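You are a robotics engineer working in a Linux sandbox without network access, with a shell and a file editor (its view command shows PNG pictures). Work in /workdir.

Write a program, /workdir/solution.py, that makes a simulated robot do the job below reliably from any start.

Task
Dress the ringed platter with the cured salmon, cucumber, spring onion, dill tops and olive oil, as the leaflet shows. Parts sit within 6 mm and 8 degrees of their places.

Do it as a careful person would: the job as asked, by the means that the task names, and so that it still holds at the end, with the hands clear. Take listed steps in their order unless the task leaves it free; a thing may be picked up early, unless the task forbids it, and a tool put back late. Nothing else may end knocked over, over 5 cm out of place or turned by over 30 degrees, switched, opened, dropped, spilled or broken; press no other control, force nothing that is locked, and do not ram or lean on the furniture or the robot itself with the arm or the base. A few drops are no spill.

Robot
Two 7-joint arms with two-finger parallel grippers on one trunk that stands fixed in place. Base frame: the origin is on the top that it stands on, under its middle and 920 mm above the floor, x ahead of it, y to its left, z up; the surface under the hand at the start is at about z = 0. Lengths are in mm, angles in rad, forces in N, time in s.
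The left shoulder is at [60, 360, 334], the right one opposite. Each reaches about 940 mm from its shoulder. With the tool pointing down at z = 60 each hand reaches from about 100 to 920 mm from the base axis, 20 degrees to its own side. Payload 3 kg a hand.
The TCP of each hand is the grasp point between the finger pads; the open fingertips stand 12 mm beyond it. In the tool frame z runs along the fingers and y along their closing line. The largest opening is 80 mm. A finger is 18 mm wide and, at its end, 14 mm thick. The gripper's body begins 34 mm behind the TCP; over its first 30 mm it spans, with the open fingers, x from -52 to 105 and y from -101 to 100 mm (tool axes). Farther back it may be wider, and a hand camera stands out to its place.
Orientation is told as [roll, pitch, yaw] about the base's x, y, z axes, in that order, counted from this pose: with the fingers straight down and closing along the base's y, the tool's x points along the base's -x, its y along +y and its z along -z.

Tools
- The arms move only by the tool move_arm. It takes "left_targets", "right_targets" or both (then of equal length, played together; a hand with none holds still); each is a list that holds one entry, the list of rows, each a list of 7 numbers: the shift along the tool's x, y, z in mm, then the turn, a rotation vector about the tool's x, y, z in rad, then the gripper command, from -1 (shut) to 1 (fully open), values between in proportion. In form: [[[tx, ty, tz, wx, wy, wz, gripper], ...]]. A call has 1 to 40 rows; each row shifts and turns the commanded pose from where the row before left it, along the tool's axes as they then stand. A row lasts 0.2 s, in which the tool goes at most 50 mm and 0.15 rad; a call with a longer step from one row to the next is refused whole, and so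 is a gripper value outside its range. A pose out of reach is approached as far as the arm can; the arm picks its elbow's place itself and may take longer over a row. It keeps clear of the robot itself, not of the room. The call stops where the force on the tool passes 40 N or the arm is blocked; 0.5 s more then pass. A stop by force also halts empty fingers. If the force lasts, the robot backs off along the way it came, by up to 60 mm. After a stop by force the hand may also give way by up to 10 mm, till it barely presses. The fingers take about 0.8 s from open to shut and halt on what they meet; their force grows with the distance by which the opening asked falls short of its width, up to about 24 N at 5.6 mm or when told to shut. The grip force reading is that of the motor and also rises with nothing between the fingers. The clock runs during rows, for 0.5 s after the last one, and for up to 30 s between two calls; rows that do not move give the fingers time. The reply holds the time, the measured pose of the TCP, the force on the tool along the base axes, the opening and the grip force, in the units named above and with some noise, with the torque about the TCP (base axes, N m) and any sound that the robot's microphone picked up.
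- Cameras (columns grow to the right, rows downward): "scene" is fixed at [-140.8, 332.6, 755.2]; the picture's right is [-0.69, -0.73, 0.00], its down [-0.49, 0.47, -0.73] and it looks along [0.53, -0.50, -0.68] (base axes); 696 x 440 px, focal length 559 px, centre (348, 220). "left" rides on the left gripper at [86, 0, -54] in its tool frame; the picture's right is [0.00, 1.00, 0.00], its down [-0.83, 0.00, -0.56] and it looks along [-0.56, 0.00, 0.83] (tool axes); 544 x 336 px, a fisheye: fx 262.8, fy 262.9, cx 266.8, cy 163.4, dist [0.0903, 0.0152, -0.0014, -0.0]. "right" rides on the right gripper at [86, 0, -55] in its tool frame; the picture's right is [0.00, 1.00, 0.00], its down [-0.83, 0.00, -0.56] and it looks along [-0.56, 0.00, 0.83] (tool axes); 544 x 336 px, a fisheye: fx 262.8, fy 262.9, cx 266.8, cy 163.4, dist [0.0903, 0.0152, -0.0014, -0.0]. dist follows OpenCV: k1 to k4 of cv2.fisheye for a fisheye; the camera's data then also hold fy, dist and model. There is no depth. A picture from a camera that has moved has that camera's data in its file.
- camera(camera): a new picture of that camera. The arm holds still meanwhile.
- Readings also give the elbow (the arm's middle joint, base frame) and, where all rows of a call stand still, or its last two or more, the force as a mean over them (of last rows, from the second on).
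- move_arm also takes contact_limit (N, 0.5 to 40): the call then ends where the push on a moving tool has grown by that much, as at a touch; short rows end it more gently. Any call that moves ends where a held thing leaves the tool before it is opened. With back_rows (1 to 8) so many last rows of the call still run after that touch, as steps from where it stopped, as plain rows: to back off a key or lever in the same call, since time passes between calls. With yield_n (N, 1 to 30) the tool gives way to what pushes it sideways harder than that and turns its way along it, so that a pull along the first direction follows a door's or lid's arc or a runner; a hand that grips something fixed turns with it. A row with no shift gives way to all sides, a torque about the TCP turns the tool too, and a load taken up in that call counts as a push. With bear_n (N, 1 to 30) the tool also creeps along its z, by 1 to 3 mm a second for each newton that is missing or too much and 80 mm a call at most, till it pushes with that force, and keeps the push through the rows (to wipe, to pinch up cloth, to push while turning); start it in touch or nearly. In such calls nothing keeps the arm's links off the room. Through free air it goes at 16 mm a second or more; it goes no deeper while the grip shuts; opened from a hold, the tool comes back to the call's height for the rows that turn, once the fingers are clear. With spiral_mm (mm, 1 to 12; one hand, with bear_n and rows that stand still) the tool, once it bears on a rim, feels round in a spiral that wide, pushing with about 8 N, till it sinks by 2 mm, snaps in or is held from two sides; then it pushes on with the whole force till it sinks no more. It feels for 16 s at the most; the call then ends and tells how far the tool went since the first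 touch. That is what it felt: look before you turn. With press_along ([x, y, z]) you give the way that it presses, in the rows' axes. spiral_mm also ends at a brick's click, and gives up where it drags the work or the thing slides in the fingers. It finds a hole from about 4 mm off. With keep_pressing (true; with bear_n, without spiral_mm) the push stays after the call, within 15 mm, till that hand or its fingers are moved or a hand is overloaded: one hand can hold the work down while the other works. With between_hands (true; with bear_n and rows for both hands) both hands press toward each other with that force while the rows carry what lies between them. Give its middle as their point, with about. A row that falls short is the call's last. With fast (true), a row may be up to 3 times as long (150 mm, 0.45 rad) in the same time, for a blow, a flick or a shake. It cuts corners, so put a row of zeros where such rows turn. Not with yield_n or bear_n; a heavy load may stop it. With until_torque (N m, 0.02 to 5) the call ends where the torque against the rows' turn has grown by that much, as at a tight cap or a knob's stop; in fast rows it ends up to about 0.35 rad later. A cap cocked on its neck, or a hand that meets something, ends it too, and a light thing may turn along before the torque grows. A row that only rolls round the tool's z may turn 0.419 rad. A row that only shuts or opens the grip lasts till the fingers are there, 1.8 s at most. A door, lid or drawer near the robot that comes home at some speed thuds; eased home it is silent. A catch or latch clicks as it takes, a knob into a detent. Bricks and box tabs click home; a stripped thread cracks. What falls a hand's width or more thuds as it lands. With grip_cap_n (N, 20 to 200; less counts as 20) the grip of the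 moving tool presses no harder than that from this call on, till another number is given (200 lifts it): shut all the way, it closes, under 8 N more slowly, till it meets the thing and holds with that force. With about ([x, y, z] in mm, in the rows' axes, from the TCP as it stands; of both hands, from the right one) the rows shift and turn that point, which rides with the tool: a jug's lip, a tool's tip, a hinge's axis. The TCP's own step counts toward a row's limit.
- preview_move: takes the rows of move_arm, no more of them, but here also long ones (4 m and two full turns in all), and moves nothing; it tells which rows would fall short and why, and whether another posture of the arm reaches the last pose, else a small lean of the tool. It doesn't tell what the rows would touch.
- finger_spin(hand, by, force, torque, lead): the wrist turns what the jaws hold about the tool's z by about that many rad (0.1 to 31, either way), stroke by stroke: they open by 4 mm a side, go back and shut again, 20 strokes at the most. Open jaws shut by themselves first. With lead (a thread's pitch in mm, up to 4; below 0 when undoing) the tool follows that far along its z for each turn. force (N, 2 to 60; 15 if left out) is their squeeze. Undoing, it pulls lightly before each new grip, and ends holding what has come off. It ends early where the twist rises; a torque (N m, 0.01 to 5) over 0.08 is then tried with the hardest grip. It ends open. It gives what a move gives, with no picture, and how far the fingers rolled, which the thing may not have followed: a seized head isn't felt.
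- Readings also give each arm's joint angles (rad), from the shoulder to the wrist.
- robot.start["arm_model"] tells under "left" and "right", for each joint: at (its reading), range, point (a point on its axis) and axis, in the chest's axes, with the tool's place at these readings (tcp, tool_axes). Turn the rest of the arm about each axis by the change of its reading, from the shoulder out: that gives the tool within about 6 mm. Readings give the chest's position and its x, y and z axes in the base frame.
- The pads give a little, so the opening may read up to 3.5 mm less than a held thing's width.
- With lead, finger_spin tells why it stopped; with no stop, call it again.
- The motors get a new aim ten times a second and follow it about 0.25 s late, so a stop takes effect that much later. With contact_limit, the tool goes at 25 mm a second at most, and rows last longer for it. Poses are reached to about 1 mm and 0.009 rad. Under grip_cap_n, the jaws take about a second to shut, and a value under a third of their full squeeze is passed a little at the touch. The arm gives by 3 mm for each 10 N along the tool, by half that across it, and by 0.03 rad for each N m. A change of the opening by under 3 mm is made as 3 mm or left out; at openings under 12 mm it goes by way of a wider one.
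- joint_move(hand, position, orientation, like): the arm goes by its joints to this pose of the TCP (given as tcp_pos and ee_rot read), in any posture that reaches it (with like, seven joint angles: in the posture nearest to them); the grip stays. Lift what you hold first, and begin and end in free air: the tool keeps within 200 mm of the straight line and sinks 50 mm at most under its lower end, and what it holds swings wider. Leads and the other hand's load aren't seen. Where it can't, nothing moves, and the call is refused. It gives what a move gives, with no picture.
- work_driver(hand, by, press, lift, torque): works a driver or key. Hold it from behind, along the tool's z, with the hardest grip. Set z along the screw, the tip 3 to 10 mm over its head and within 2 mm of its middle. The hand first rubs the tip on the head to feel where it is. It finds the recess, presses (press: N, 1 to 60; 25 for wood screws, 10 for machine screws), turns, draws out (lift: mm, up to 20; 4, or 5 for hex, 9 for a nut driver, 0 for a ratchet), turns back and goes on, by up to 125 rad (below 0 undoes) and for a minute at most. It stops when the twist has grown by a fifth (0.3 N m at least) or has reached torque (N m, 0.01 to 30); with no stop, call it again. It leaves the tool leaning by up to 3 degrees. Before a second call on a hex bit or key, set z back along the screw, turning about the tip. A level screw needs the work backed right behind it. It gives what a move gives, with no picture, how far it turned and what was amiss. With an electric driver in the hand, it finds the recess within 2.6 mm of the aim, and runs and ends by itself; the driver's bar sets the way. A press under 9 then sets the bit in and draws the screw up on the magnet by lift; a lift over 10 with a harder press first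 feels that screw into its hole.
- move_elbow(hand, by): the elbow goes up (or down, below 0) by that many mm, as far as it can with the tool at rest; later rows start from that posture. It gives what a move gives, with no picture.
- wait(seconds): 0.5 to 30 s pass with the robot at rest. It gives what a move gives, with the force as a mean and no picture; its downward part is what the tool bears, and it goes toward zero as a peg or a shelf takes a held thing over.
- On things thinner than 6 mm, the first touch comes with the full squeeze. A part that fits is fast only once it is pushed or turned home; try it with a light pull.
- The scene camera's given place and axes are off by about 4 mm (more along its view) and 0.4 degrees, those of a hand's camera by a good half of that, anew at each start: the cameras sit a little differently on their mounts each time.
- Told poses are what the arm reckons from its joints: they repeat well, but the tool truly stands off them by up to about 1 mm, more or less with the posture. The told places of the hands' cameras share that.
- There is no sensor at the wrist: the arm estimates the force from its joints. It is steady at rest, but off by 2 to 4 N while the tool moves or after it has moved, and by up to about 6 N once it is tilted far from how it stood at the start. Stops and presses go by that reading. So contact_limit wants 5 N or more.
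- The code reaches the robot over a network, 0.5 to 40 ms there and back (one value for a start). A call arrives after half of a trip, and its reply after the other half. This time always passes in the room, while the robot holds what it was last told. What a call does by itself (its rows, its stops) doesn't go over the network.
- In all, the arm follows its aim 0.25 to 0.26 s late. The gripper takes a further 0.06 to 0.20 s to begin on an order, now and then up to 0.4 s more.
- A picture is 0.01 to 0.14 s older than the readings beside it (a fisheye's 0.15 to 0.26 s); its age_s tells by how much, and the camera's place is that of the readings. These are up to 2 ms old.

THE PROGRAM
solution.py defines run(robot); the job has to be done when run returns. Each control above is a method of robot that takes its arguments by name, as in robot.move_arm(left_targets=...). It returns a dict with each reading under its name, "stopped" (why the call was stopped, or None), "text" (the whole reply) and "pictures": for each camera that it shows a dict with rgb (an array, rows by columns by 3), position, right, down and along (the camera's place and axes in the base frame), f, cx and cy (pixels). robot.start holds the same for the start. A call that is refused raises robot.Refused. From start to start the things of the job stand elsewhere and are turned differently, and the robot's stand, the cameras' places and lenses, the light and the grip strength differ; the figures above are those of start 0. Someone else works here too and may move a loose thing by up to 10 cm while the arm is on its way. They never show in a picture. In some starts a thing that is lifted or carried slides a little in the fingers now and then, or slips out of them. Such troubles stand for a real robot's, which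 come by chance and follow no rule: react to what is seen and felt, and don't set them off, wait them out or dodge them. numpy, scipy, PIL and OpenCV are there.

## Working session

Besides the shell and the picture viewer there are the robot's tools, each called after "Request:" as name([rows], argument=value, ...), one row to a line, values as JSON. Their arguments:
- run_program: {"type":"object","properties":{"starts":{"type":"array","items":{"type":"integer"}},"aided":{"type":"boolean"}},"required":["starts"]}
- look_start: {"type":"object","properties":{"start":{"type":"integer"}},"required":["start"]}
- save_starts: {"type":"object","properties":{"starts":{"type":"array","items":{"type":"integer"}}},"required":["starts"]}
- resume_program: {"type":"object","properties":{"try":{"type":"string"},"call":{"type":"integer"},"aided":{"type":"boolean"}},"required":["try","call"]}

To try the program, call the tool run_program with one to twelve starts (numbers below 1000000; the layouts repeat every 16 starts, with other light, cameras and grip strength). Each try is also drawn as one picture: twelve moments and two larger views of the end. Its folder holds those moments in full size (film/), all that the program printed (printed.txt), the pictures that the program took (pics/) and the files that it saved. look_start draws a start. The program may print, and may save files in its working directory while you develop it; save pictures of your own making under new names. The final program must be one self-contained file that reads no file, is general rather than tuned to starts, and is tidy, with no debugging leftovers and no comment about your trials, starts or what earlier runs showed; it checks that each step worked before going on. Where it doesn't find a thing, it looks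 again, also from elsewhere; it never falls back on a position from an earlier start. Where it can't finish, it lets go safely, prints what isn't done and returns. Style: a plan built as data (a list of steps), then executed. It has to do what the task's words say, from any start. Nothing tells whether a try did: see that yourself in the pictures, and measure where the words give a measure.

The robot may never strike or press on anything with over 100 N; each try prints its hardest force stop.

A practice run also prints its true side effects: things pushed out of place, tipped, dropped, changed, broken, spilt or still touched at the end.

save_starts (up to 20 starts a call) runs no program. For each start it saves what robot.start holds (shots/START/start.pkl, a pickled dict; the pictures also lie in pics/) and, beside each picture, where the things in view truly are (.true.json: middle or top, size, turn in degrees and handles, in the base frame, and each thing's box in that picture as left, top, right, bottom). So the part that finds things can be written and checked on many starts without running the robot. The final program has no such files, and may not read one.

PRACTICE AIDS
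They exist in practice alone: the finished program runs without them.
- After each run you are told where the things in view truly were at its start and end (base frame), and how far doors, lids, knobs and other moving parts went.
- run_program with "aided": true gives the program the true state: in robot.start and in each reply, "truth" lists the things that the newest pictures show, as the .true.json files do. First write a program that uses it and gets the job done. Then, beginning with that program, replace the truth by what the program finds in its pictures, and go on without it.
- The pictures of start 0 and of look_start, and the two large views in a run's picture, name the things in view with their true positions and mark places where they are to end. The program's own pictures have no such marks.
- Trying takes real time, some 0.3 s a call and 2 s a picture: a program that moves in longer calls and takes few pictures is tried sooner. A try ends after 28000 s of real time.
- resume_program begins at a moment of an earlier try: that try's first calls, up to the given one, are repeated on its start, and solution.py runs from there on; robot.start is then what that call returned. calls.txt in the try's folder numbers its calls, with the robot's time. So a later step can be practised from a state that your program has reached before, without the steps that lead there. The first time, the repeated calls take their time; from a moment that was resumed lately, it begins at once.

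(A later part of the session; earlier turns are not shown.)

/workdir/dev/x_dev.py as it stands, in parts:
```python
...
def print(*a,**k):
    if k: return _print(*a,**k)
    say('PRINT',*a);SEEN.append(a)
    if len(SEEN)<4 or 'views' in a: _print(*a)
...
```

```bash
cd /workdir/dev; cat x_exp.py; wc -l src/*.py
```

```text
# ---- experiment: each dill is set in several ways
VARIANTS=dict(A=(20,0,1.5,1,0),B=(20,0,1.5,0,0),C=(20,0,3.2,1,0),D=(50,0,1.5,1,0),E=(20,0,0,1,0),G=(30,-1,1.5,1,1.0),H=(30,-1.5,1.5,1,0),I=(-10,0,1.5,1,0))
def EXTRA(env):
    robot,C=env['robot'],env['C'];rnd=np.random.default_rng(int(time.time()*1000)%100000);V=[None]
    def tr(name,p): return min((t for t in TR[0] if name in t['name']),key=lambda t:norm((t['centre']-p)[:2]))
    def set_off(s,arm,step,c):
        if step.kind is SALMON: return so(s,arm,step,c)
        foot=s.seat(step).foot;side=turn(UP,V[0][0]*DEG)@arm.load.moved(c).belly;V[1:]=[side]
        return pose(foot+3.3*side,turn(unit(np.cross(UP,side)),V[0][1]*DEG))@pose(-foot)@c
    so=Cook.set_off;Cook.set_off=set_off
    def insert(s,arm,step,planned,watchers):
        height=(s.seat(step).depth+HOVER)*UP
        for _ in range(4):
            target=s.line_up(arm,step,planned,watchers);change=inverse(planned)@target
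            if norm(change[:3,3])>15 or norm(rotation_vector(change[:3,:3]))>14*DEG or not arm.fits_at(target): raise Setback('it has shifted in the fingers')
            correction=norm((shifted(target,height)-arm.tool)[:3,3]);arm.move(shifted(target,height))
            if correction<2.5: break
        if arm.move(shifted(target,LOW_HOVER*UP))>2.5: raise Setback('short')
        target=s.set_off(arm,step,target);arm.move(shifted(target,LOW_HOVER*UP));arm.move(shifted(target,-V[0][2]*UP))
        if V[0][4]: arm.move(shifted(target,V[0][4]*V[1]-V[0][2]*UP))
        arm.check_grip()
    def deliver(s,arm,step):
        if step.kind is not DILL: return d0(s,arm,step)
        seat=s.seat(step);delivery=s.bring(arm,seat);watchers=s.post_watcher(arm,delivery,seat.foot+(seat.depth+10)*UP)
        load0=arm.load;home=s.place(step)+1.5*s.scene.platter[:3,0];rec=s.receiver(step)
        names=list(rnd.permutation(list(VARIANTS))) if s.attempts[step]<3 else ['A']
        for n in names:
            V[0]=VARIANTS[n]
            try: insert(s,arm,step,delivery.tool,watchers)
            except Setback: arm.move(shifted(delivery.tool,delivery.way));raise
            p=arm.load.moved(arm.tool);b=unit(p.belly*[1,1,0]);F=np.array([b,np.cross(UP,b)]);low=arm.tool;grip=f'{arm.gap:.0f}/{arm.grip_force:.0f}';k=len(LOG)
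            def state():
                for w in watchers: w.look()
                return tr('dill',p.middle),tr('salmon',p.middle)
            def show(d,m): return f"T{d['tilt']} {F@(np.array(d['centre'])-m['centre'])} z{d['centre'][2]:.0f} y{d['yaw']:.0f}"
            s0=tr('salmon',p.middle);d1,s1=state()
            while V[0][3] and arm.asked_gap<arm.opening-2*GENTLE_STEP: arm.set_gap(arm.asked_gap+GENTLE_STEP);arm.rest()
            arm.set_gap(arm.opening);d2,s2=state()
            arm.move(shifted(low,delivery.way));d3,s3=state()
            say('TRIAL',n,k,len(watchers),arm.side[0],grip,'push %.1f'%(V[1]@(np.array(s1['centre'])-s0['centre'])),show(d1,s1),'->',show(d2,s2),'->',show(d3,s3))
            if n==names[-1] or d3['tilt']>15: break
            moved=(np.array(d3['centre'])-d1['centre'])*[1,1,0];way=unit(moved+0.8*V[1]);axis=unit(UP+d3['tilt']*DEG*way)
            stem=np.array(d3['centre'])-turn(UP,d3['yaw']*DEG)@[1.6,-2.45,0]
            rot=swing(delivery.tool[:3,:3]@load0.axis,axis)@delivery.tool[:3,:3];again=pose(stem-rot@load0.at(36),rot)
            if not arm.fits_at(again): again=low
            arm.move(again)
            try: arm.squeeze(Holds(None,None,DILL.pinch,arm.opening))
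            except Setback: arm.move(shifted(low,delivery.way));break
            arm.load=Part(DILL,stem-36*axis,axis,b).moved(inverse(arm.tool))
            back=(home-s3['centre'])*[1,1,0];up=pose(stem-16*axis,swing(axis,UP))@pose(16*axis-stem)@arm.tool
            drag=(home-(stem-16*axis))*[1,1,0]+1.7*unit(back)
            arm.move(shifted(up,2*UP));arm.move(shifted(up,2*UP+drag));arm.move(shifted(up,(seat.depth+HOVER)*UP+drag-1.7*unit(back)))
            watchers[-1].look();rec.foot=np.r_[tr('salmon',p.middle)['centre'][:2],rec.foot[2]]
        arm.load=None;p.step=step;s.scene.parts.append(p);arm.set_gap(80)
    d0=Cook.deliver;Cook.deliver=deliver
    24 src/00_head.py
   103 src/10_geom.py
   150 src/20_chain.py
   212 src/30_scene.py
   139 src/40_view.py
   171 src/50_counter.py
   153 src/52_fit.py
   249 src/54_detect.py
   361 src/60_arm.py
   271 src/70_grasp.py
   190 src/80_lookout.py
   343 src/85_cook.py
  2366 total
```

```bash
cd /workdir/dev; cat > s41.py <<'E'
import glob,re,collections,sys
import numpy as np
D=collections.defaultdict(list)
for f in sorted(glob.glob(f'../runs/{sys.argv[1]}_*/dev.txt')):
    for l in open(f):
        if 'TRIAL' in l:
            l=l[l.index('TRIAL'):]
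            v=l.split()[1];T=[int(x) for x in re.findall(r' T(\d+)',l)]
            D[v].append(T)
for v in sorted(D):
    a=np.array(D[v]);a=a[a[:,0]<20]
    print(v,len(a),'before %.1f after %.1f'%(a[:,0].mean(),a[:,-1].mean()),'>=8:',(a[:,-1]>=8).sum(),np.bincount(a[:,-1]))
E
python3 s41.py 041; cat src/85_cook.py
```

```text
A 36 before 1.5 after 3.7 >=8: 5 [ 0  3  9 13  4  0  1  1  1  4]
B 33 before 1.8 after 4.0 >=8: 4 [0 3 8 4 6 5 3 0 2 2]
C 32 before 2.0 after 4.5 >=8: 7 [0 5 5 4 2 3 6 0 4 3]
D 32 before 1.9 after 3.5 >=8: 3 [ 0  3 11  5  5  4  0  1  1  2]
E 32 before 1.1 after 3.4 >=8: 1 [0 4 7 8 5 4 3 0 1]
G 31 before 1.3 after 2.9 >=8: 0 [ 0  6 10  7  2  1  5]
H 34 before 2.4 after 5.1 >=8: 12 [0 4 5 4 4 2 3 0 5 7]
I 31 before 1.6 after 5.2 >=8: 7 [0 1 3 3 7 4 6 0 4 2 1]
# ---------------------------------------------------------------- dressing the platter

# A part of this kind goes on that ring (None: the middle one), into that part, at that height.
Step = namedtuple("Step", "kind ring into level")
CUP_RINGS, CURL_RINGS = (0, 2, 4), (1, 3, 5)
CUP_FLOOR = PLATTER_FLOOR + 9.0
PLAN = [
    Step(OIL, None, None, PLATTER_FLOOR),
    *(Step(CUP, ring, None, PLATTER_FLOOR) for ring in CUP_RINGS),
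    *(Step(CURL, ring, None, PLATTER_FLOOR) for ring in CURL_RINGS),
    *(Step(SALMON, ring, CUP, CUP_FLOOR) for ring in CUP_RINGS),
    *(Step(ONION, ring, CURL, PLATTER_FLOOR) for ring in CURL_RINGS),
    *(Step(DILL, ring, SALMON, CUP_FLOOR) for ring in CUP_RINGS),
]
ATTEMPTS = 9
HOVER = 7.0   # how far above its receiver a part waits to be lined up
PLACE_TOLERANCE, TILT_TOLERANCE = 6.0, 8 * DEG
# A dill top that is let go upright falls askew in its roll, so it is leant against the hole's wall
# on its heavy side. The roll is set off the other way, so that the dill stands near the middle.
DILL_OFFSET, DILL_LEAN, SALMON_OFFSET = 3.0, 1.5 * DEG, 3.5
LOW_HOVER = 2.0     # how far above the floor these two are moved aside
GENTLE_STEP = 3.05  # the least step by which the fingers open


def describe(step):
    ring = "the middle ring" if step.ring is None else f"ring {step.ring + 1}"
    return f"the {step.kind.name} on {ring}"


class Cook:
    """Carries out the steps of a plan."""

    def __init__(self, robot, plan):
        self.scene = Scene()
        self.arms = right, left = [Arm(robot, side, self.scene) for side in ("right", "left")]
        right.other, left.other = left, right
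        self.lookout = Lookout(self.arms, self.scene)
        self.attempts = dict.fromkeys(plan, 0)
        self.misfit = None  # a part that has just been seen to sit badly in its place

    def carry_out(self):
        self.lookout.survey()
        while due := self.due_steps():
            self.attempt(due[0])
            if not self.due_steps():
                self.lookout.look_over_platter()

    def due_steps(self):
        return [step for step, attempts in self.attempts.items()
                if attempts < ATTEMPTS and not self.is_done(step)
                and (step.into is None or self.receiver(step))]

    def is_done(self, step):
        return any(part.step == step for part in self.scene.parts)

    def receiver(self, step):
        return next((part for part in self.scene.parts
                     if part.step and part.step[:2] == (step.into, step.ring)), None)

    def place(self, step):
        """Where the leaflet wants the foot of the step's part."""
        offset = 0 if step.ring is None else RING_CIRCLE * heading(step.ring * np.pi / 3)
        return carried(self.scene.platter, (offset + step.level * UP)[None])[0]

    def seat(self, step):
        """Where the foot has to go to enter its receiver."""
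        receiver = self.receiver(step)
        if receiver is None:
            return Seat(self.place(step), RING_TOP - step.level)
        top = receiver.at(receiver.kind.height)
        foot = np.r_[top[:2], step.level]
        inward = unit(self.place(step) - foot - self.scene.platter[:3, 0])
        return Seat(foot, top[2] - step.level, inward if step.kind is DILL else None)

    def fulfils(self, part, step):
        off = part.middle - self.place(step) - part.kind.height / 2 * UP
        return norm(off[:2]) < PLACE_TOLERANCE - 0.5 and off[2] < 3 and part.tilt < TILT_TOLERANCE

    def can_seat(self, arm, step):
        return (arm.load.kind is step.kind
                and find_delivery(arm, arm.q, arm.load, arm.opening, self.seat(step)) is not None)

    def attempt(self, step):
        self.attempts[step] += 1
        if any(arm.load and not self.can_seat(arm, step) for arm in self.arms):
            self.empty_hands()
        try:
            holder = next((arm for arm in self.arms if arm.load), None) or self.fetch(step)
            if holder:
                self.deliver(holder, step)
        except Setback as setback:
            print(f"{describe(step)}: {setback}")
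            self.notice_losses(step)
            if self.attempts[step] % 3 == 0:
                self.empty_hands()

    def fetch(self, step):
        """Get a part for the step into a hand that can seat it, and return that arm.

        Returns None if a part turns out to sit in the step's place already.
        """
        seat = self.seat(step)
        near = seat.foot
        for _ in range(4):
            part, self.misfit = self.misfit, None
            if part is None or part.kind is not step.kind:
                part = self.lookout.find(step.kind, near)
            if self.fulfils(part, step):
                part.step = step
                return None
            self.scene.leaflet_margin = LEAFLET_MARGIN if part.failures < 2 else 0.0
            part.failures += 1
            part.belly = unit(part.axis * part.axis[2] - UP)
            grasp = plan_grasp(self.arms, part, seat)
            self.take(part, grasp)
            if grasp.goal is seat:
                return grasp.arm
            near = self.put_down(grasp.arm, grasp.goal).middle
        raise Setback("it does not come to lie handy")

    def take(self, part, grasp):
        arm, scene, name = grasp.arm, self.scene, part.kind.name
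        arm.take_the_floor()
        arm.shunned.append(grasp.approach.tool)  # unless it works out
        arm.travel(grasp.approach.posture)
        view, top = arm.look(), arm.tool
        seen, agreement = fit(part, [view], scene, LEVEL, [part])
        shift = (seen.middle - part.middle) * (agreement > FAIR_AGREEMENT)
        if part.kind.slender:  # one view tells its place only across the line of sight
            across = unit(np.cross(part.axis, view.eye - part.middle) * [1, 1, 0])
            shift = across * (shift @ across)
        if is_gone(part, [view], scene) or norm(shift) > 5:
            raise Setback(f"the {name} is not where it was")
        target = shifted(grasp.approach.tool, shift)
        try:
            arm.set_gap(grasp.holds.opening)
            arm.move(shifted(target, unit(grasp.approach.way) * (part.kind.radius + 15)))
            if arm.move(target) > 2:
                raise Setback(f"the fingers met something on their way to the {name}")
            arm.squeeze(grasp.holds)
        except Setback:
            arm.move(top)
            raise
        arm.load = centred(part.moved(inverse(shifted(arm.tool, -shift))))
        arm.opening = grasp.holds.opening
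        scene.parts.remove(part)
        arm.move(top)
        arm.check_grip()
        arm.shunned.pop()

    def bring(self, arm, goal):
        """Carry the load to the free point above the goal."""
        delivery = find_delivery(arm, arm.q, arm.load, arm.opening, goal)
        if delivery is None:
            raise Setback(f"the {arm.side} hand cannot set its part down as it holds it")
        arm.take_the_floor()
        arm.travel(delivery.posture)
        arm.check_grip()
        return delivery

    def let_go(self, arm, way):
        """Open the fingers, draw back, and enter the part in the scene."""
        part, arm.load = arm.load.moved(arm.tool), None
        self.scene.parts.append(part)
        while part.kind is DILL and arm.asked_gap < arm.opening - 2 * GENTLE_STEP:
            arm.set_gap(arm.asked_gap + GENTLE_STEP)
            arm.rest()
        arm.set_gap(arm.opening)
        arm.move(shifted(arm.tool, way))
        arm.set_gap(80)
        return part

    def put_down(self, arm, goal):
        delivery = self.bring(arm, goal)
        arm.move(delivery.tool)
        return self.let_go(arm, delivery.way)

    def deliver(self, arm, step):
        """Seat the load, with the other hand's camera watching, and check the result."""
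        seat = self.seat(step)
        delivery = self.bring(arm, seat)
        watchers = self.post_watcher(arm, delivery, seat.foot + (seat.depth + 10) * UP)
        try:
            self.insert(arm, step, delivery.tool, watchers)
        except Setback:
            arm.move(shifted(delivery.tool, delivery.way))
            raise
        self.verify(self.let_go(arm, delivery.way), step, watchers)

    def post_watcher(self, arm, delivery, point):
        """Aim the other hand's camera at the point, from its own side. Returns who can see it."""
        watcher, watchers = arm.other, [arm]
        side = unit((watcher.chain.shoulder - point) * [1, 1, 0])
        across = arm.tool[:3, 1] * np.sign(arm.tool[:3, 1] @ side)
        near_by = (watcher.tool[:3, 3] - point) * [1, 1, 0]
        arm.claimed = arm.chain.follow(arm.q[None], -delivery.way, 2)[0][0]
        for distance, slant, toward in ((240, 60, side + 0.7 * across), (280, 45, side),
                                        (380, 50, near_by)):
            with suppress(Setback):
                watcher.go_to_see(point, distance, slant * DEG, (), [toward])
                watchers.append(watcher)
                break
        arm.claimed = []
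        return watchers

    def insert(self, arm, step, planned, watchers):
        """Line the load up just above its receiver, and lower it in."""
        height = (self.seat(step).depth + HOVER) * UP
        for _ in range(4):
            target = self.line_up(arm, step, planned, watchers)
            change = inverse(planned) @ target
            if (norm(change[:3, 3]) > 15 or norm(rotation_vector(change[:3, :3])) > 14 * DEG
                    or not arm.fits_at(target)):
                raise Setback("it has shifted in the fingers")
            correction = norm((shifted(target, height) - arm.tool)[:3, 3])
            arm.move(shifted(target, height))
            if correction < 2.5:
                break
        if step.kind.slender:
            foot = arm.load.foot
            arm.move(shifted(target, height - 2 * HOVER * UP))
            self.measure_load(arm, self.lookout.platter_views(watchers))
            if norm(arm.load.foot - foot) > 5:
                raise Setback("it has missed the hole")
        if step.kind in (SALMON, DILL):
            self.lower(arm, shifted(target, LOW_HOVER * UP))
            target = self.set_off(arm, step, target)
            arm.move(shifted(target, LOW_HOVER * UP))
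        self.lower(arm, target)
        if step.kind is DILL:
            arm.move(shifted(target, -1.5 * UP))

    def lower(self, arm, target):
        short = arm.move(target)
        arm.check_grip()
        if short > 2.5:
            raise Setback(f"it stopped {short:.0f} mm above its seat")

    def set_off(self, arm, step, centred_tool):
        """The tool pose that sets a salmon roll or a dill top off the middle of its receiver."""
        foot = self.seat(step).foot
        if step.kind is SALMON:
            place = self.place(step) + SALMON_OFFSET * self.scene.platter[:3, 0]
            return shifted(centred_tool, place - foot)
        side = turn(UP, 20 * DEG) @ arm.load.moved(centred_tool).belly
        leaning = pose(foot + DILL_OFFSET * side, turn(unit(np.cross(UP, side)), DILL_LEAN))
        return leaning @ pose(-foot) @ centred_tool

    def line_up(self, arm, step, planned, watchers):
        """Measure the load and its receiver; return the tool pose near `planned` that seats it."""
        arm.check_grip()
        views = self.lookout.platter_views(watchers)
        held, receiver = self.measure_load(arm, views), self.receiver(step)
        with_load = replace(self.scene, parts=self.scene.parts + [held])
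        if receiver and is_gone(receiver, views, with_load):
            receiver.step = None
            raise Setback(f"the {receiver.kind.name} is not where it was")
        if step.kind is DILL:
            seen, agreement = fit(receiver, views, with_load, LEVEL, [receiver])
            if agreement > FAIR_AGREEMENT:
                receiver.foot = (receiver.foot + seen.foot) / 2
        foot = self.seat(step).foot + 0.7 * UP
        rotation = swing(planned[:3, :3] @ arm.load.axis, UP) @ planned[:3, :3]
        return pose(foot - rotation @ arm.load.foot - arm.error, rotation)

    def measure_load(self, arm, views):
        """Bring up to date how the part sits in the fingers; it may have slid or swung there."""
        tool = shifted(arm.tool, arm.error)
        guess = arm.load.moved(tool)
        precise = guess.kind.slender and len(views) > 1
        held, agreement = found = fit(guess, views, self.scene, HELD if precise else SLID)
        if agreement < 0.3 or not precise and norm(held.middle - guess.middle) < 2.5:
            held = guess
        if agreement < (0.6 if precise else 0.3) and guess.kind is not OIL:
            swings = pose(rotation=turn(np.eye(3)[1], np.arange(-60, 61, 15) * DEG))
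            fits = [fit(arm.load.moved(frame), views, self.scene, ROUGH) for frame in tool @ swings]
            counts = [agreeing_edges(*entry, views, self.scene) * (entry[1] > 0.6) for entry in fits]
            if max(counts) > agreeing_edges(*found, views, self.scene) + 35:
                held = fits[np.argmax(counts)][0]
        arm.load = held.moved(inverse(tool))
        return held

    def verify(self, part, step, watchers):
        """Count the step as done if the part is seen to sit in its place."""
        views = self.lookout.platter_views(watchers)
        if not (measure_seated(part, views, self.scene) and self.fulfils(part, step)):
            views = self.lookout.views_round(part.middle)
            seen = measure_seated(part, views, self.scene)
            if not (seen and self.fulfils(part, step)):
                if step.into:
                    measure_seated(self.receiver(step), views, self.scene)
                self.misfit = part if seen else None
                raise Setback("it does not sit in its place")
        part.step = step

    def notice_losses(self, step):
        """Look for any part that has left the fingers, and for the platter if it has moved."""
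        if self.lookout.platter_lost:
            self.lookout.find_platter_again()
        for arm in self.arms:
            if arm.load and not arm.has_grip():
                fallen, arm.load = arm.load.moved(arm.tool), None
                arm.set_gap(80)
                with suppress(Setback):
                    if not self.has_fallen_into_place(step):
                        self.lookout.search_round(fallen.middle)

    def has_fallen_into_place(self, step):
        part = Part(step.kind, self.seat(step).foot, UP, step=step)
        views = self.lookout.views_round(part.middle)
        if measure_seated(part, views, self.scene) and self.fulfils(part, step):
            self.scene.parts.append(part)
        return self.is_done(step)

    def empty_hands(self):
        """Set down what the hands hold: on a free spot, or else right where they are."""
        for arm in self.arms:
            for standing in (True, False):
                if arm.load and not (standing and arm.load.kind.slender):
                    with suppress(Setback):
                        self.put_down(arm, Stopover(free_spots(arm, arm.load), standing))
            if arm.load:
                way = arm.headroom() * UP
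                arm.move(shifted(arm.tool, -way))
                self.let_go(arm, way)

    def step_back(self):
        self.empty_hands()
        for arm in self.arms:
            with suppress(Setback):
                arm.take_the_floor()


def run(robot):
    cook = Cook(robot, PLAN)
    try:
        cook.carry_out()
    except Setback as setback:
        print(f"Stopping: {setback}")
    cook.step_back()
    for step in PLAN:
        if not cook.is_done(step):
            print(f"Not done: {describe(step)}")
```

```bash
cd /workdir/dev; cat src/60_arm.py
```

```text
# ---------------------------------------------------------------- moving an arm

BODY_MARGIN = 33.0    # what the robot keeps between its own links
ROOM_MARGIN = 18.0    # kept from the things on the counter while travelling
TRAVEL_FLOOR = 50.0   # nothing travels lower than this
TOUCH_FORCE = 6.0
JOINT_WEIGHTS = np.array([1.0, 1.0, 1.0, 1.0, 0.7, 0.7, 0.45])
EASY_POSTURE = np.array([0, -0.3, 0, 2.3, 0, 1.1, 0])


def spill_room(tools, load):
    """By how many more degrees the load may tilt in each tool pose."""
    if load is None or load.kind is not OIL:
        return np.full(tools.shape[:-2], 180.0)
    return 9 - angle_between(tools[..., :3, :3] @ load.axis, UP) / DEG


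class Arm:
    """One arm of the robot: its readings, its moves and the checks before them."""

    def __init__(self, robot, side, scene):
        self.robot, self.side, self.scene = robot, side, scene
        self.other = None
        self.load = None   # the part in the fingers, in the tool frame
        self.opening = 80.0       # the opening that frees that part
        self.error = np.zeros(3)  # how far the tool was last seen to stand off its reading
        self.shunned = []  # tool poses at which a grasp went wrong
        self.claimed = []  # postures that the other arm has to leave free
        start = robot.start
        self.chain = Chain(start["arm_model"][side], np.array(start["chest position"]))
        scene.columns.append(self.chain.shoulder[:2])
        self.read(start)
        self.asked_gap = min(self.gap, 80.0)
        self.lens = Lens(start["pictures"][side])
        self.mount = inverse(self.tool) @ camera_pose(start["pictures"][side])
        self.fixtures = np.vstack([MAST, [*start["pictures"]["scene"]["position"], 25]])
        self.parked = EASY_POSTURE + [0, -0.25, 0, 0, 0, 0.25, 0]
        self.parked[0] = 0.8 * self.chain.signs[0] * np.sign(self.chain.shoulder[1])
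        self.random = np.random.default_rng(0)

    def read(self, reply):
        turned = Rotation.from_euler("xyz", reply[f"{self.side}_ee_rot"]).as_matrix()
        self.tool = pose(reply[f"{self.side}_tcp_pos"], turned @ DOWNWARD)
        self.q = np.array(reply[f"{self.side}_joint angles"])
        self.gap = reply[f"{self.side}_finger_gap"]
        self.grip_force = reply[f"{self.side}_grip_force"]
        return reply

    # -- checks

    def other_balls(self, *postures):
        """The bulk of the rest of the robot, with the other arm in all of the postures."""
        chain = self.other.chain
        return np.vstack([np.c_[chain.balls(q), chain.radii] for q in postures] + [self.fixtures])

    def body_gap(self, q, *other_postures):
        """The least gap between this arm and the rest of the robot, for each posture."""
        chain, rest = self.chain, self.other_balls(*other_postures)
        balls = chain.balls(q)
        moving = chain.owner >= 2
        return np.minimum(chain.own_gap(balls),
                          ball_gap(balls[..., moving, :], chain.radii[moving],
                                   rest[:, :3], rest[:, 3]))

    def column_gap(self, tools):
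        hand = self.chain.hand
        return (self.scene.column_distance(carried(tools, hand[:, :3])) - hand[:, 3]).min(-1)

    def link_gap(self, q):
        """The least gap between the links behind the hand and the things on the counter."""
        links = (self.chain.owner >= 3) & (self.chain.owner <= 7)
        gaps = self.scene.distance(self.chain.balls(q)[..., links, :]) - self.chain.radii[links]
        return gaps.min(-1)

    def hand_gaps(self, tools, opening, but=()):
        """The least gaps of the fingers and of the hand's body, for each tool pose."""
        hand = self.chain.hand
        fingers = self.scene.distance(carried(tools, finger_points(opening)), but)
        body = self.scene.distance(carried(tools, hand[:, :3]), but) - hand[:, 3]
        return fingers.min(-1), body.min(-1)

    def fits_at(self, tool):
        """Whether the wrist and the hand's body are clear in a tool pose near the present one."""
        wrist = (self.chain.owner >= 5) & (self.chain.owner <= 7)
        balls = carried(tool @ inverse(self.tool), self.chain.balls(self.q)[wrist])
        gaps = self.scene.distance(balls) - self.chain.radii[wrist]
        return min(gaps.min(), self.hand_gaps(tool, self.opening)[1]) > 0

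    def travel_room(self, tools, load, but=()):
        """By how much the hand and its load exceed the room that they need to travel."""
        fingers = beads([((0, -46, 0), (0, 46, 0), 13)])
        balls = np.vstack([self.chain.hand, fingers] + ([load.balls()] if load else []))
        points = carried(tools, balls[:, :3])
        room = np.minimum(self.scene.distance(points, but) - ROOM_MARGIN,
                          points[..., 2] - TRAVEL_FLOOR)
        return (room - balls[:, 3]).min(-1)

    def headroom(self):
        """How far the hand can sink before it or its load meets something."""
        drops = np.arange(0.0, 600.0)
        balls = np.vstack([self.chain.hand, self.load.balls()])
        tools = shifted(self.tool, -drops[:, None] * UP)
        gaps = (self.scene.distance(carried(tools, balls[:, :3])) - balls[:, 3]).min(-1)
        return drops[np.argmax(np.minimum(gaps, self.hand_gaps(tools, self.opening)[0]) < 2)]

    def slack(self, q):
        """By how much each posture exceeds all margins for travelling."""
        tools = self.chain.tool_pose(q)
        return np.stack([self.body_gap(q, self.other.q, *self.other.claimed) - BODY_MARGIN,
                         self.link_gap(q) - ROOM_MARGIN, self.travel_room(tools, self.load),
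                         spill_room(tools, self.load)], -1)

    def ranked_postures(self, tools, costs, near):
        """Postures for the tool poses, the handiest first, in batches of (postures, numbers)."""
        for best in batches(np.argsort(costs)[:min(1000, np.isfinite(costs).sum())], 250):
            q, index = self.chain.postures(tools[best])
            way = norm((q - near) * JOINT_WEIGHTS)
            strain = 0.5 * np.abs(q[:, 2]) + 0.25 * np.abs(q[:, 4])
            strain += 3 * np.maximum(0.35 - self.chain.leeway(q), 0)
            for batch in batches(np.argsort(costs[best[index]] + 0.5 * way + strain)[:4000], 40):
                yield q[batch], best[index[batch]]

    # -- travelling by the joints

    def route(self, goal):
        """Postures that lead to the goal by straight joint moves, or None."""
        floor = np.minimum(self.slack(np.array([self.q, goal])).min(0) - 2, -2)

        def passable(a, b):
            q = np.linspace(a, b, 3 + int(norm((b - a) * JOINT_WEIGHTS) / 0.04))
            path = self.chain.tool_pose(q)[:, :3, 3]
            stray = norm(path - np.linspace(path[0], path[-1], len(path))).max()
            sink = min(path[0, 2], path[-1, 2]) - path[:, 2].min()
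            return stray < 150 and sink < 30 and (self.slack(q) > floor).all()

        if passable(self.q, goal):
            return [goal]
        ends = np.array([self.q, goal])
        outward = unit((self.chain.tool_pose(ends)[:, :3, 3] - self.chain.shoulder) * [1, 1, 0])
        nodes = [ends, EASY_POSTURE[None]]
        for shift in (UP * 120, UP * 60 + outward * 120):
            raised = self.chain.follow(ends, shift, 3)[0][:, 1:]
            nodes.append(np.linspace(raised[0], raised[1], 5).reshape(-1, 7))
        nodes = np.vstack(nodes)
        spread = self.random.uniform(0.05, 0.5, (400, 1)) * self.random.normal(size=(400, 7))
        extra = np.vstack([nodes[2:], self.level_postures(ends),
                           nodes[self.random.integers(len(nodes), size=400)] + spread])
        extra = extra[self.chain.leeway(extra) > 0.08]
        nodes = np.vstack([ends] + [q[(self.slack(q) > 0).all(-1)] for q in batches(extra, 30)])
        lengths = norm((nodes[:, None] - nodes) * JOINT_WEIGHTS)
        costs = lengths + 0.15 * lengths ** 2 + 0.3
        costs[0, 1] = costs[1, 0] = np.inf
        checked = set()
        for _ in range(400):
            total, before = dijkstra(costs, indices=0, return_predecessors=True)
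            if np.isinf(total[1]):
                break
            path = [1]
            while path[0] != 0:
                path.insert(0, before[path[0]])
            for a, b in zip(path, path[1:]):
                if (a, b) not in checked and not passable(nodes[a], nodes[b]):
                    costs[a, b] = costs[b, a] = np.inf
                    break
                checked.add((a, b))
            else:
                return list(nodes[path[1:]])
        return None

    def level_postures(self, ends):
        """Postures above the way between two others, with the tool tilted as at its end."""
        between = ends[0] + self.random.uniform(size=(40, 1)) * (ends[1] - ends[0])
        tools, upward = self.chain.tool_pose(between), self.chain.tool_pose(ends[1])[2, :3]
        level = [swing(rotation @ upward, UP) @ rotation for rotation in tools[:, :3, :3]]
        spins = turn(UP, self.random.uniform(-1.45, 1.45, 40) ** 3)
        places = tools[:, :3, 3] + self.random.uniform((0, -40, 10), (90, 40, 80), (40, 3))
        q, index = self.chain.postures(pose(places, spins @ level))
        return q[np.argsort(norm((q - between[index]) * JOINT_WEIGHTS))[:160:2]]

    def joint_move(self, q, halvings=3):
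        """Go to the posture in one move, or in shorter ones where the robot refuses that."""
        tool = self.chain.tool_pose(q)
        angles = Rotation.from_matrix(tool[:3, :3] @ DOWNWARD).as_euler("xyz")
        try:
            reply = self.robot.joint_move(hand=self.side, position=tool[:3, 3].tolist(),
                                          orientation=angles.tolist(), like=q.tolist())
        except self.robot.Refused as refusal:
            if not halvings:
                raise Setback(f"the {self.side} arm refused a move: {refusal}") from None
            self.joint_move((self.q + q) / 2, halvings - 1)
            self.joint_move(q, halvings - 1)
        else:
            stopped = self.read(reply)["stopped"]
            if "left the tool" in str(stopped) and halvings and self.load and self.has_grip():
                self.joint_move(q, halvings - 1)
            elif stopped:
                raise Setback(f"the {self.side} arm {stopped}")

    def travel(self, goal):
        route = self.route(goal)
        if route is None:
            raise Setback(f"no clear way for the {self.side} arm")
        for q in route:
            self.joint_move(q)

    def travel_to_any(self, tools, costs):
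        """Go to the handiest of the tool poses that is clear, and return its number."""
        setback, tries = Setback(f"no clear posture for the {self.side} arm"), 0
        roomy = (self.travel_room(tools, self.load) > 4) & (self.column_gap(tools) > BODY_MARGIN)
        hand, rest = self.chain.hand[::2], self.other_balls(self.other.q, *self.other.claimed)
        for batch in batches(np.flatnonzero(roomy), 200):
            gaps = ball_gap(carried(tools[batch], hand[:, :3]), hand[:, 3], rest[:, :3], rest[:, 3])
            roomy[batch] = gaps > BODY_MARGIN + 6
        for q, index in self.ranked_postures(tools, np.where(roomy, costs, np.inf), self.q):
            clear = np.flatnonzero((self.slack(q) > 4).all(-1))
            if len(clear):
                try:
                    self.travel(q[clear[0]])
                    return index[clear[0]]
                except Setback as reason:
                    setback, tries = reason, tries + 1
                    if tries == 3:
                        break
        raise setback

    def park(self):
        """Go high up to the arm's own side, unless it is there."""
        if np.abs(self.q - self.parked).max() > 0.2:
            self.travel(self.parked)

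    def take_the_floor(self):
        """Get the other arm out of the way."""
        try:
            self.other.park()
        except Setback:
            self.park()
            self.other.park()

    # -- straight moves and the grip

    def rows(self, target):
        """Rows for a straight move from where the tool is."""
        change = inverse(self.tool) @ target
        spin = rotation_vector(change[:3, :3])
        count = int(np.clip(np.ceil(max(norm(change[:3, 3]) / 5, norm(spin) / 0.05)), 1, 40))
        return [[*(rotation_matrix(-spin * k / count) @ change[:3, 3] / count).tolist(),
                 *(spin / count).tolist(), self.asked_gap / 40 - 1] for k in range(count)]

    def play(self, rows, **options):
        return self.read(self.robot.move_arm(**{f"{self.side}_targets": [rows]}, **options))

    def move(self, target):
        """Go straight to the target, unless a touch stops the tool twice at the same place.

        Returns by how much the tool stays short of it.
        """
        short = np.inf
        for _ in range(5):
            stopped = self.play(self.rows(target), contact_limit=TOUCH_FORCE)["stopped"]
            before, short = short, norm((target - self.tool)[:3, 3])
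            if short < (1.5 if stopped else 0.4) or short > before - 1.5:
                break
        return short

    def rest(self):
        self.read(self.robot.wait(seconds=0.5))

    def set_gap(self, gap):
        self.asked_gap = float(np.clip(gap, 0, 80))
        self.play([[0, 0, 0, 0, 0, 0, self.asked_gap / 40 - 1]])

    def squeeze(self, holds):
        """Close on a part, each time a little further, till the fingers hold it.

        The jaws press hard once the opening asked lies a millimetre under the one they reach.
        """
        width, bite, least, most = holds.pinch
        gap = width - bite
        for _ in range(40):
            self.set_gap(gap)
            if least < self.grip_force < most:
                self.asked_gap = min(gap, self.gap + 0.8)
                return
            if self.grip_force >= most:
                gap += 0.5
            else:
                gap = min(gap - 0.2, self.gap - (0.55 if self.grip_force > 0.25 else 0.75))
            if gap < width / 2:
                break
            self.set_gap(min(holds.opening, gap + 11))
        self.set_gap(holds.opening)
        raise Setback("the fingers found nothing to hold")

    def has_grip(self):
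        """Whether the load is felt in the fingers, or at least seen there."""
        if self.grip_force < 1:
            self.rest()
        return (self.grip_force > 0.6
                or not is_gone(self.load.moved(self.tool), [self.look()], self.scene))

    def check_grip(self):
        if not self.has_grip():
            raise Setback("it has slipped out of the fingers")

    # -- looking

    def look(self):
        self.rest()
        picture = self.robot.camera(camera=self.side)["pictures"][self.side]
        own = self.chain.owner <= 5
        bodies = np.vstack([np.c_[self.chain.balls(self.q), self.chain.radii][own],
                            self.other_balls(self.other.q)])
        return View(picture, self.lens, self.tool, self.gap, bodies)

    def look_down(self, eye, bearing):
        """A picture straight down from `eye`, its long side about along the bearing."""
        options = [(side + off, lean) for side in (-90, 90) for off in (-30, 0, 30)
                   for lean in (38, 25)]
        rotations = np.array([attitude(bearing + yaw * DEG, lean * DEG) for yaw, lean in options])
        costs = np.array([abs(abs(yaw) - 90) / 20 - lean / 10 for yaw, lean in options])
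        self.travel_to_any(pose(eye - rotations @ self.mount[:3, 3], rotations), costs)
        return self.look()

    def look_at(self, target, distance, slant, unlike=(), toward=()):
        self.go_to_see(target, distance, slant, unlike, toward)
        return self.look()

    def go_to_see(self, target, distance, slant, unlike, toward):
        """Aim the camera at the target from about that far, and about `slant` off the vertical.

        It looks from another side than the views in `unlike`, and by preference from
        one of the sides in `toward`.
        """
        options = [(heading(side * DEG), step) for side in range(0, 360, 20) for step in range(7)]
        sides, steps = (np.array(column) for column in zip(*options))
        slants = np.interp(steps, (0, 4), (slant, max(slant, 58 * DEG)))[:, None]
        lines = np.sin(slants) * sides + np.cos(slants) * UP
        eyes = target + lines * (distance * (1 + 0.12 * steps))[:, None]
        costs = 1.2 * steps
        if len(toward):
            costs += 4 * np.min([angle_between(sides, side) for side in toward], 0) ** 2
        for view in unlike:
            costs += 9 * np.maximum(1.3 * slant - angle_between(lines, view.eye - target), 0)
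        sight = np.linspace(target + 60 * lines, eyes, 16, axis=1)
        costs += 20 * (self.scene.column_distance(sight).min(-1) < 25)
        hand = self.other.chain.hand
        for tool in self.other.chain.tool_pose(np.array([self.other.q, *self.other.claimed[1:]])):
            costs += 3 * ramp(ball_gap(sight, 0, carried(tool, hand[:, :3]), hand[:, 3]), 12, 2)
        if self.scene.leaflet is not None:
            costs += 20 * (self.scene.leaflet_distance(sight).min(-1) < 10)
            aimed_at = [part for part in self.scene.parts if norm(part.middle - target) < 20]
            near = target + circle(12, -3, 6)
            costs += [4 * self.scene.hides(near, eye, aimed_at).mean() for eye in eyes]
        turns = [(attitude(yaw * DEG, lean * DEG), abs(lean) / 80)
                 for yaw in range(0, 360, 20) for lean in range(-48, 49, 16)]
        rotations = np.array([rotation for rotation, _ in turns])
        tools = pose(eyes[:, None] - rotations @ self.mount[:3, 3], rotations)
        spot = self.lens.project(carried(inverse(tools @ self.mount), target[None])[..., 0, :])
        off = norm((spot - self.lens.centre - (0, 5)) / (190, 85))
        costs = costs[:, None] + [cost for _, cost in turns] + off ** 2
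        self.travel_to_any(tools[off < 1], costs[off < 1])
```

```bash
cd /workdir/dev; cat src/00_head.py; sed -n 1,110p src/30_scene.py; ls ../runs/041_start108; cat ../runs/041_start108/printed.txt | tail -20 | cut -c1-300
```

```text
"""Dress the ringed platter as its leaflet shows.

The hand cameras map the counter and measure each part; a model of the arms and of the counter
chooses the hand, the grasp and the way. Lengths are in mm, angles in rad, poses are 4 x 4
matrices in the base frame.
"""
from collections import namedtuple
from contextlib import suppress
from dataclasses import dataclass, field, replace

import cv2
import numpy as np
from scipy import ndimage
from scipy.optimize import least_squares
from scipy.sparse.csgraph import dijkstra
from scipy.spatial.transform import Rotation

UP = np.array([0.0, 0.0, 1.0])
DOWNWARD = np.diag([-1.0, 1.0, -1.0])
DEG = np.pi / 180


class Setback(Exception):
    """A step did not work out; it may be tried again from a fresh look."""
# ---------------------------------------------------------------- the things on the counter

# The opening at which the pads touch a part, by how much they close further to hold it
# unharmed, and between which forces it is held well.
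Pinch = namedtuple("Pinch", "width bite least most", defaults=[np.inf])


@dataclass(frozen=True)
class Kind:
    """A kind of part. All are round; heights run along the axis from the lower end."""
    name: str
    colour: str
    bulk: tuple       # cylinders (from, to, radius) that enclose it
    outline: tuple    # circles (height, radius) that span what the cameras measure
    handle: tuple     # the heights between which the pads may hold it
    pinch: Pinch
    rim: tuple = ()   # height, radius and width of a bright band on its top
    crown: tuple = ()  # circles that span its leaves

    @property
    def height(self):
        return self.bulk[-1][1]

    @property
    def radius(self):
        return self.bulk[-1][2]

    @property
    def slender(self):
        return len(self.bulk) > 1


OIL = Kind("olive oil dish", "yellow", ((0, 27, 24.5),), ((17, 21.0), (27, 21.8)),
           (10, 27), Pinch(48.0, 3.0, 2.0), rim=(27, 23.2, 2.0))
CUP = Kind("cucumber cup", "green", ((0, 26, 23),), ((0, 22.8), (25.7, 22.8)),
           (8, 26), Pinch(46.0, 3.0, 2.0), rim=(25.7, 20.0, 6.0))
CURL = Kind("cucumber curl", "green", ((0, 27, 22.5),), ((0, 21.5), (25, 21.5)),
            (8, 25), Pinch(44.5, 3.8, 2.0))
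SALMON = Kind("salmon roll", "red", ((0, 30, 14),), ((0, 13.2), (27, 13.4)),
              (3, 28), Pinch(28.0, 0.4, 1.5, 6.0))
ONION = Kind("spring onion brush", "green", ((0, 48, 6.5), (48, 64, 9)), ((0, 5.6), (41, 5.4)),
             (38, 58), Pinch(12.8, 2.3, 2.0), crown=((41, 5.4), (60, 8)))
DILL = Kind("dill top", "green", ((0, 40, 2.5), (40, 52, 9), (52, 72, 15)), ((0, 2.0), (38, 2.0)),
            (52, 66), Pinch(32.8, 1.3, 3.0, 12.0), crown=((38, 2), (58, 13), (67, 10)))


@dataclass(eq=False)
class Part:
    kind: Kind
    foot: np.ndarray
    axis: np.ndarray
    belly: np.ndarray = field(default_factory=lambda: np.zeros(3))  # the way to its heavy side
    step: tuple = None       # the step of the plan that it fulfils where it is
    inspected: bool = False  # it has been looked at from close by
    failures: int = 0        # how often it could not be taken

    def at(self, height):
        return self.foot + self.axis * height

    @property
    def middle(self):
        return self.at(self.kind.height / 2)

    @property
    def tilt(self):
        return angle_between(self.axis, UP)

    @property
    def frame(self):
        return pose(self.foot, swing(UP, self.axis))

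    def moved(self, frame):
        return Part(self.kind, carried(frame, self.foot[None])[0], frame[:3, :3] @ self.axis,
                    frame[:3, :3] @ self.belly)

    def balls(self):
        return beads([(self.at(a + min(r, b - a) / 2), self.at(b - min(r, b - a) / 2), r)
                      for a, b, r in self.kind.bulk])

    def distance(self, points):
        height = (points - self.foot) @ self.axis
        across = norm(points - self.foot - height[..., None] * self.axis)
        return np.min([prism_distance(across - r, np.abs(height - (a + b) / 2) - (b - a) / 2)
                       for a, b, r in self.kind.bulk], 0)


PLATTER_RADIUS, PLATTER_RIM, PLATTER_FLOOR = 115.3, 14.0, 9.0
RING_CIRCLE, RING_RADIUS, RING_TOP = 68.0, 29.0, 12.0
BOARD_TOP, PLATE_TOP = 8.0, 28.0
RACK_SIZE, RACK_FLOOR = np.array([200.0, 44.0, 22.0]), 5.0
RACK_HOLES = np.arange(-80, 81, 32)
LEAFLET_SIZE, LEAFLET_MARGIN = np.array([135.0, 420.0, 265.0]), 6.0
WORK_WIDTH = 400.0
MAP_CORNER, MAP_CELL, MAP_SHAPE = np.array([60.0, -780.0]), 3.0, (250, 440)


def map_points(height):
    cells = MAP_CORNER + MAP_CELL * np.stack(np.indices(MAP_SHAPE), -1)
    return np.dstack([cells, np.full(MAP_SHAPE, float(height))])


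def map_lookup(grid, points):
    index = np.moveaxis((points[..., :2] - MAP_CORNER) / MAP_CELL, -1, 0)
    return ndimage.map_coordinates(grid, index, order=1, mode="nearest")


@dataclass
class Scene:
    """What is known of the counter."""
    platter: np.ndarray = None   # frame under its middle, x toward the ring nearest the leaflet
calls.txt
dev.txt
film
film.png
log.pkl
log_070.pkl
log_140.pkl
log_210.pkl
log_280.pkl
log_350.pkl
pics
printed.txt
solution.py
the salmon roll on ring 3: the fingers met something on their way to the salmon roll
412 views 3579 s
```

```bash
cd /workdir/dev; cat x_dev.py; cat k.sh; grep -n -i "salmon" ../runs/041_start108/dev.txt | head -20 | cut -c1-200
```

```text
# ---- development wrapper
import pickle,time,sys,copy,traceback
np.set_printoptions(precision=1,suppress=True,linewidth=200)
LOG=[];TR=[[]];CLOCK=[0];OUT=open('dev.txt','w')
def say(*a): print(f'{CLOCK[0]:6.0f} v{len(LOG)}',*a,file=OUT,flush=True)
def pp(p): return f'{p.kind.name[-4:]} {p.middle} t{p.tilt/DEG:.0f}' if p else 'None'
def near(p):
    T=[t for t in TR[0] if t['name'][-4:]==p.kind.name[-4:]]
    if not T: return ''
    t=min(T,key=lambda t:norm(p.middle-t['centre']));return f"| err {p.middle-t['centre']} T{t['tilt']}"
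def raw(p): return p and (p.kind.name,p.foot,p.axis,p.step and PLAN.index(p.step))
def hook(cls,name,after=None,before=None):
    f=getattr(cls,name) if cls else globals()[name]
    def g(*a,**k):
        b=before and before(*a,**k)
        try: r=f(*a,**k)
        except Setback as e: say('  setback in',name,e);raise
        after and after(r,*a,**k);return r
    setattr(cls,name,g) if cls else globals().__setitem__(name,g)
_run=run;_print=print;SEEN=[]
def print(*a,**k):
    if k: return _print(*a,**k)
    say('PRINT',*a);SEEN.append(a)
    if len(SEEN)<4 or 'views' in a: _print(*a)
def run(robot):
    t0=time.time();C=[]
    for n in ('camera','move_arm','joint_move','wait'):
        def w(f=getattr(robot,n),n=n,**k):
            d=f(**k);CLOCK[0]=d.get('time',CLOCK[0])
            if n=='camera': TR[0]=d.get('truth') or []
            if d.get('stopped'): say('  STOP',n,d['stopped'][11:75])
            return d
        setattr(robot,n,w)
    hook(Cook,'__init__',lambda r,s,*a:C.append(s))
    def view(r,s,picture,lens,tool,gap,bodies):
        arm=[a for a in C[0].arms if a.lens is lens][0];sc=C[0].scene
        tag=[f.name for f in traceback.extract_stack() if f.name not in('g','view','look','look_at','<listcomp>')][-3:]
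        LOG.append(dict(picture=dict(picture,rgb=cv2.imencode('.png',picture['rgb'])[1]),tool=tool,gap=gap,bodies=bodies.astype(np.float32),tag=tag,side=arm.side,truth=TR[0],time=CLOCK[0],
            parts=[raw(p) for p in sc.parts],arms={a.side:dict(tool=a.tool,q=a.q,gap=a.gap,load=raw(a.load),opening=a.opening) for a in C[0].arms},step=STEP[0]))
    STEP=[None];hook(View,'__init__',view)
    def st(s,step): STEP[0]=PLAN.index(step);s.is_done(step) or say('==',describe(step))
    hook(Cook,'attempt',before=st)
    hook(Lookout,'sweep',lambda r,s,*a:say('sweep',len(s.scene.parts),[pp(p) for p in s.scene.loose_parts()]))
    hook(Lookout,'inspect',lambda r,s,p:say('inspect',pp(r),r and near(r),'n',len(s.scene.parts)))
    hook(Lookout,'search_round',lambda r,s,p:say('search',p,len(s.scene.parts),pp(s.scene.parts[-1])))
    def desc(g,arms,p,seat):
        t=g.approach.tool;l=p.moved(inverse(t));h=carried(inverse(p.frame),t[None,:3,3])[0]
        say(f"plan {g.arm.side} {type(g.goal).__name__}{getattr(g.goal,'standing','')} cost {g.cost:.1f} lean {angle_between(t[:3,2],-UP)/DEG*np.sign(t[2,0]):.0f} axis {np.degrees(np.arctan2(l.axis[0],-l.axis[2])):.0f} h {h[2]:.0f} off {norm(h[:2]):.0f} w {g.holds.pinch.width}")
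    hook(None,'plan_grasp',desc)
    hook(Arm,'set_gap',lambda r,s,*a:traceback.extract_stack()[-3].name=='squeeze' and (s.grip_force>.5 or s.asked_gap<33) and say('squeeze ask %.1f gap'%s.asked_gap,s.gap,'F',s.grip_force))
    hook(Arm,'move',lambda r,s,t,*a,**k:r>.8 and say('move short',(s.tool-t)[:3,3],'F',s.grip_force))
    hook(Arm,'travel');hook(Arm,'travel_to_any');hook(Cook,'take');hook(Cook,'deliver')
    def ft(r,guess,views,scene,doubt,but=()):
        who=traceback.extract_stack()[-3].name
        if who in('take','measure_seated','measure_load'): say(' fit',who,'moved',r[0].middle-guess.middle,'%.0f deg a%.2f'%(angle_between(r[0].axis,guess.axis)/DEG,r[1]),pp(r[0]),near(r[0]),*([a.error for a in C[0].arms] if who!='take' else []))
    hook(None,'fit',ft)
    def state(arm,p=None):
        if p is None: robot.camera(camera=arm.other.side);p=arm.load.moved(arm.tool)
        T=[t for t in TR[0] if norm((np.array(t['centre'])-p.middle)[:2])<20];b=unit(p.belly*[1,1,0]);F=np.array([b,np.cross(UP,b)])
        d=[t for t in T if 'dill' in t['name']];s=[t for t in T if 'salmon' in t['name']]
        o=min((C[0].place(q) for q in PLAN[1:]),key=lambda q:norm((q-p.middle)[:2]))
        return ' '.join(f"{t['name'][0]} T{t['tilt']} {F@(t['centre']-o)} z{t['centre'][2]:.0f}" for t in d+s)
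    def vf(s,part,step,w):
        try: vf0(s,part,step,w)
        finally:
            if part.kind is DILL and TR[0]: robot.wait(seconds=10);robot.camera(camera=w[-1].side);say('after',state(None,part))
    vf0=Cook.verify;Cook.verify=vf
    hook(Cook,'lower',lambda r,s,arm,t:arm.load.kind is DILL and TR[0] and say('lowered',state(arm)))
    def lg(s,arm,way):
        l=arm.load
        if l.kind is DILL:
            if l.moved(arm.tool).tilt<.3 and TR[0]: say('before',state(arm))
            T=[t for t in TR[0] if 'dill' in t['name'] and norm(t['centre']-l.moved(arm.tool).middle)<40];sd=np.degrees(np.arctan2(arm.tool[1,0],arm.tool[0,0]));b=l.moved(arm.tool).belly
            say(f"release {arm.side} side {sd:.0f} gap {arm.gap} stem y {l.at(58)[1]:.1f} belly {(np.degrees(np.arctan2(b[1],b[0]))-sd+180)%360-180:.0f} spin",T and round((T[0]['yaw']-sd+180)%360-180))
    hook(Cook,'let_go',before=lg)
    hook(None,'is_gone',lambda r,p,*a:r and say('GONE',pp(p),traceback.extract_stack()[-3].name))
    EXTRA(locals())
    try: _run(robot)
    except Exception: say(traceback.format_exc());print(traceback.format_exc()[-600:])
    finally:
        sc=dict(vars(C[0].scene));sc['parts']=[raw(p) for p in sc['parts']]
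        pickle.dump((LOG[:70],sc,{a.side:(a.lens.correction,a.lens.white) for a in C[0].arms}),open('log.pkl','wb'));[pickle.dump(LOG[i:i+70],open(f'log_{i:03d}.pkl','wb')) for i in range(70,len(LOG),70)];print(len(LOG),'views',round(time.time()-t0),'s');OUT.close()
def EXTRA(env): pass
#!/bin/bash
# k.sh run kindword [exclude]: the log of the steps with that word
awk -v w="$2" '/ == /{on=index($0,w)} on' /workdir/runs/$1/dev.txt | grep -v -E "setback in|fit take|changed by as|the force on the tool changed|sweep|move short \[[- ]*[01]\.[0-9 ][- ]*[01]\.[0-9 ][- ]*[01]\.[0-9 ]?\]|${3:-zzzz}" | sed -E 's/ +/ /g; s/^ ?[0-9]+ //; s/\[ /[/g; s/fit measure_load moved/ML/; s/fit measure_seated moved/MS/; s/\] \[[-0-9. ]*\]$/]/; s/(T[0-9]+) \[.*/\1/; s/PRINT the [a-z ]* on /P /; s/ n 1[0-9]$//' | python3 -c "
import sys,re
last=''
for l in sys.stdin:
    l=l.rstrip();m=re.search(r'squeeze ask (\S+) gap (\S+) F (\S+)',l)
    if m: print(' '+'/'.join(m.groups()),end='');continue
    if ' ML ' in l and l.split()[:2]==last.split()[:2]: continue
    print('\n'+l[:120],end='');last=l
print()"
72:   515 v92 == the salmon roll on ring 1
84:   585 v102 == the salmon roll on ring 3
90:   629 v106   setback in take the fingers met something on their way to the salmon roll
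91:   629 v106 PRINT the salmon roll on ring 3: the fingers met something on their way to the salmon roll
92:   629 v106 == the salmon roll on ring 3
105:   704 v116 == the salmon roll on ring 5
```

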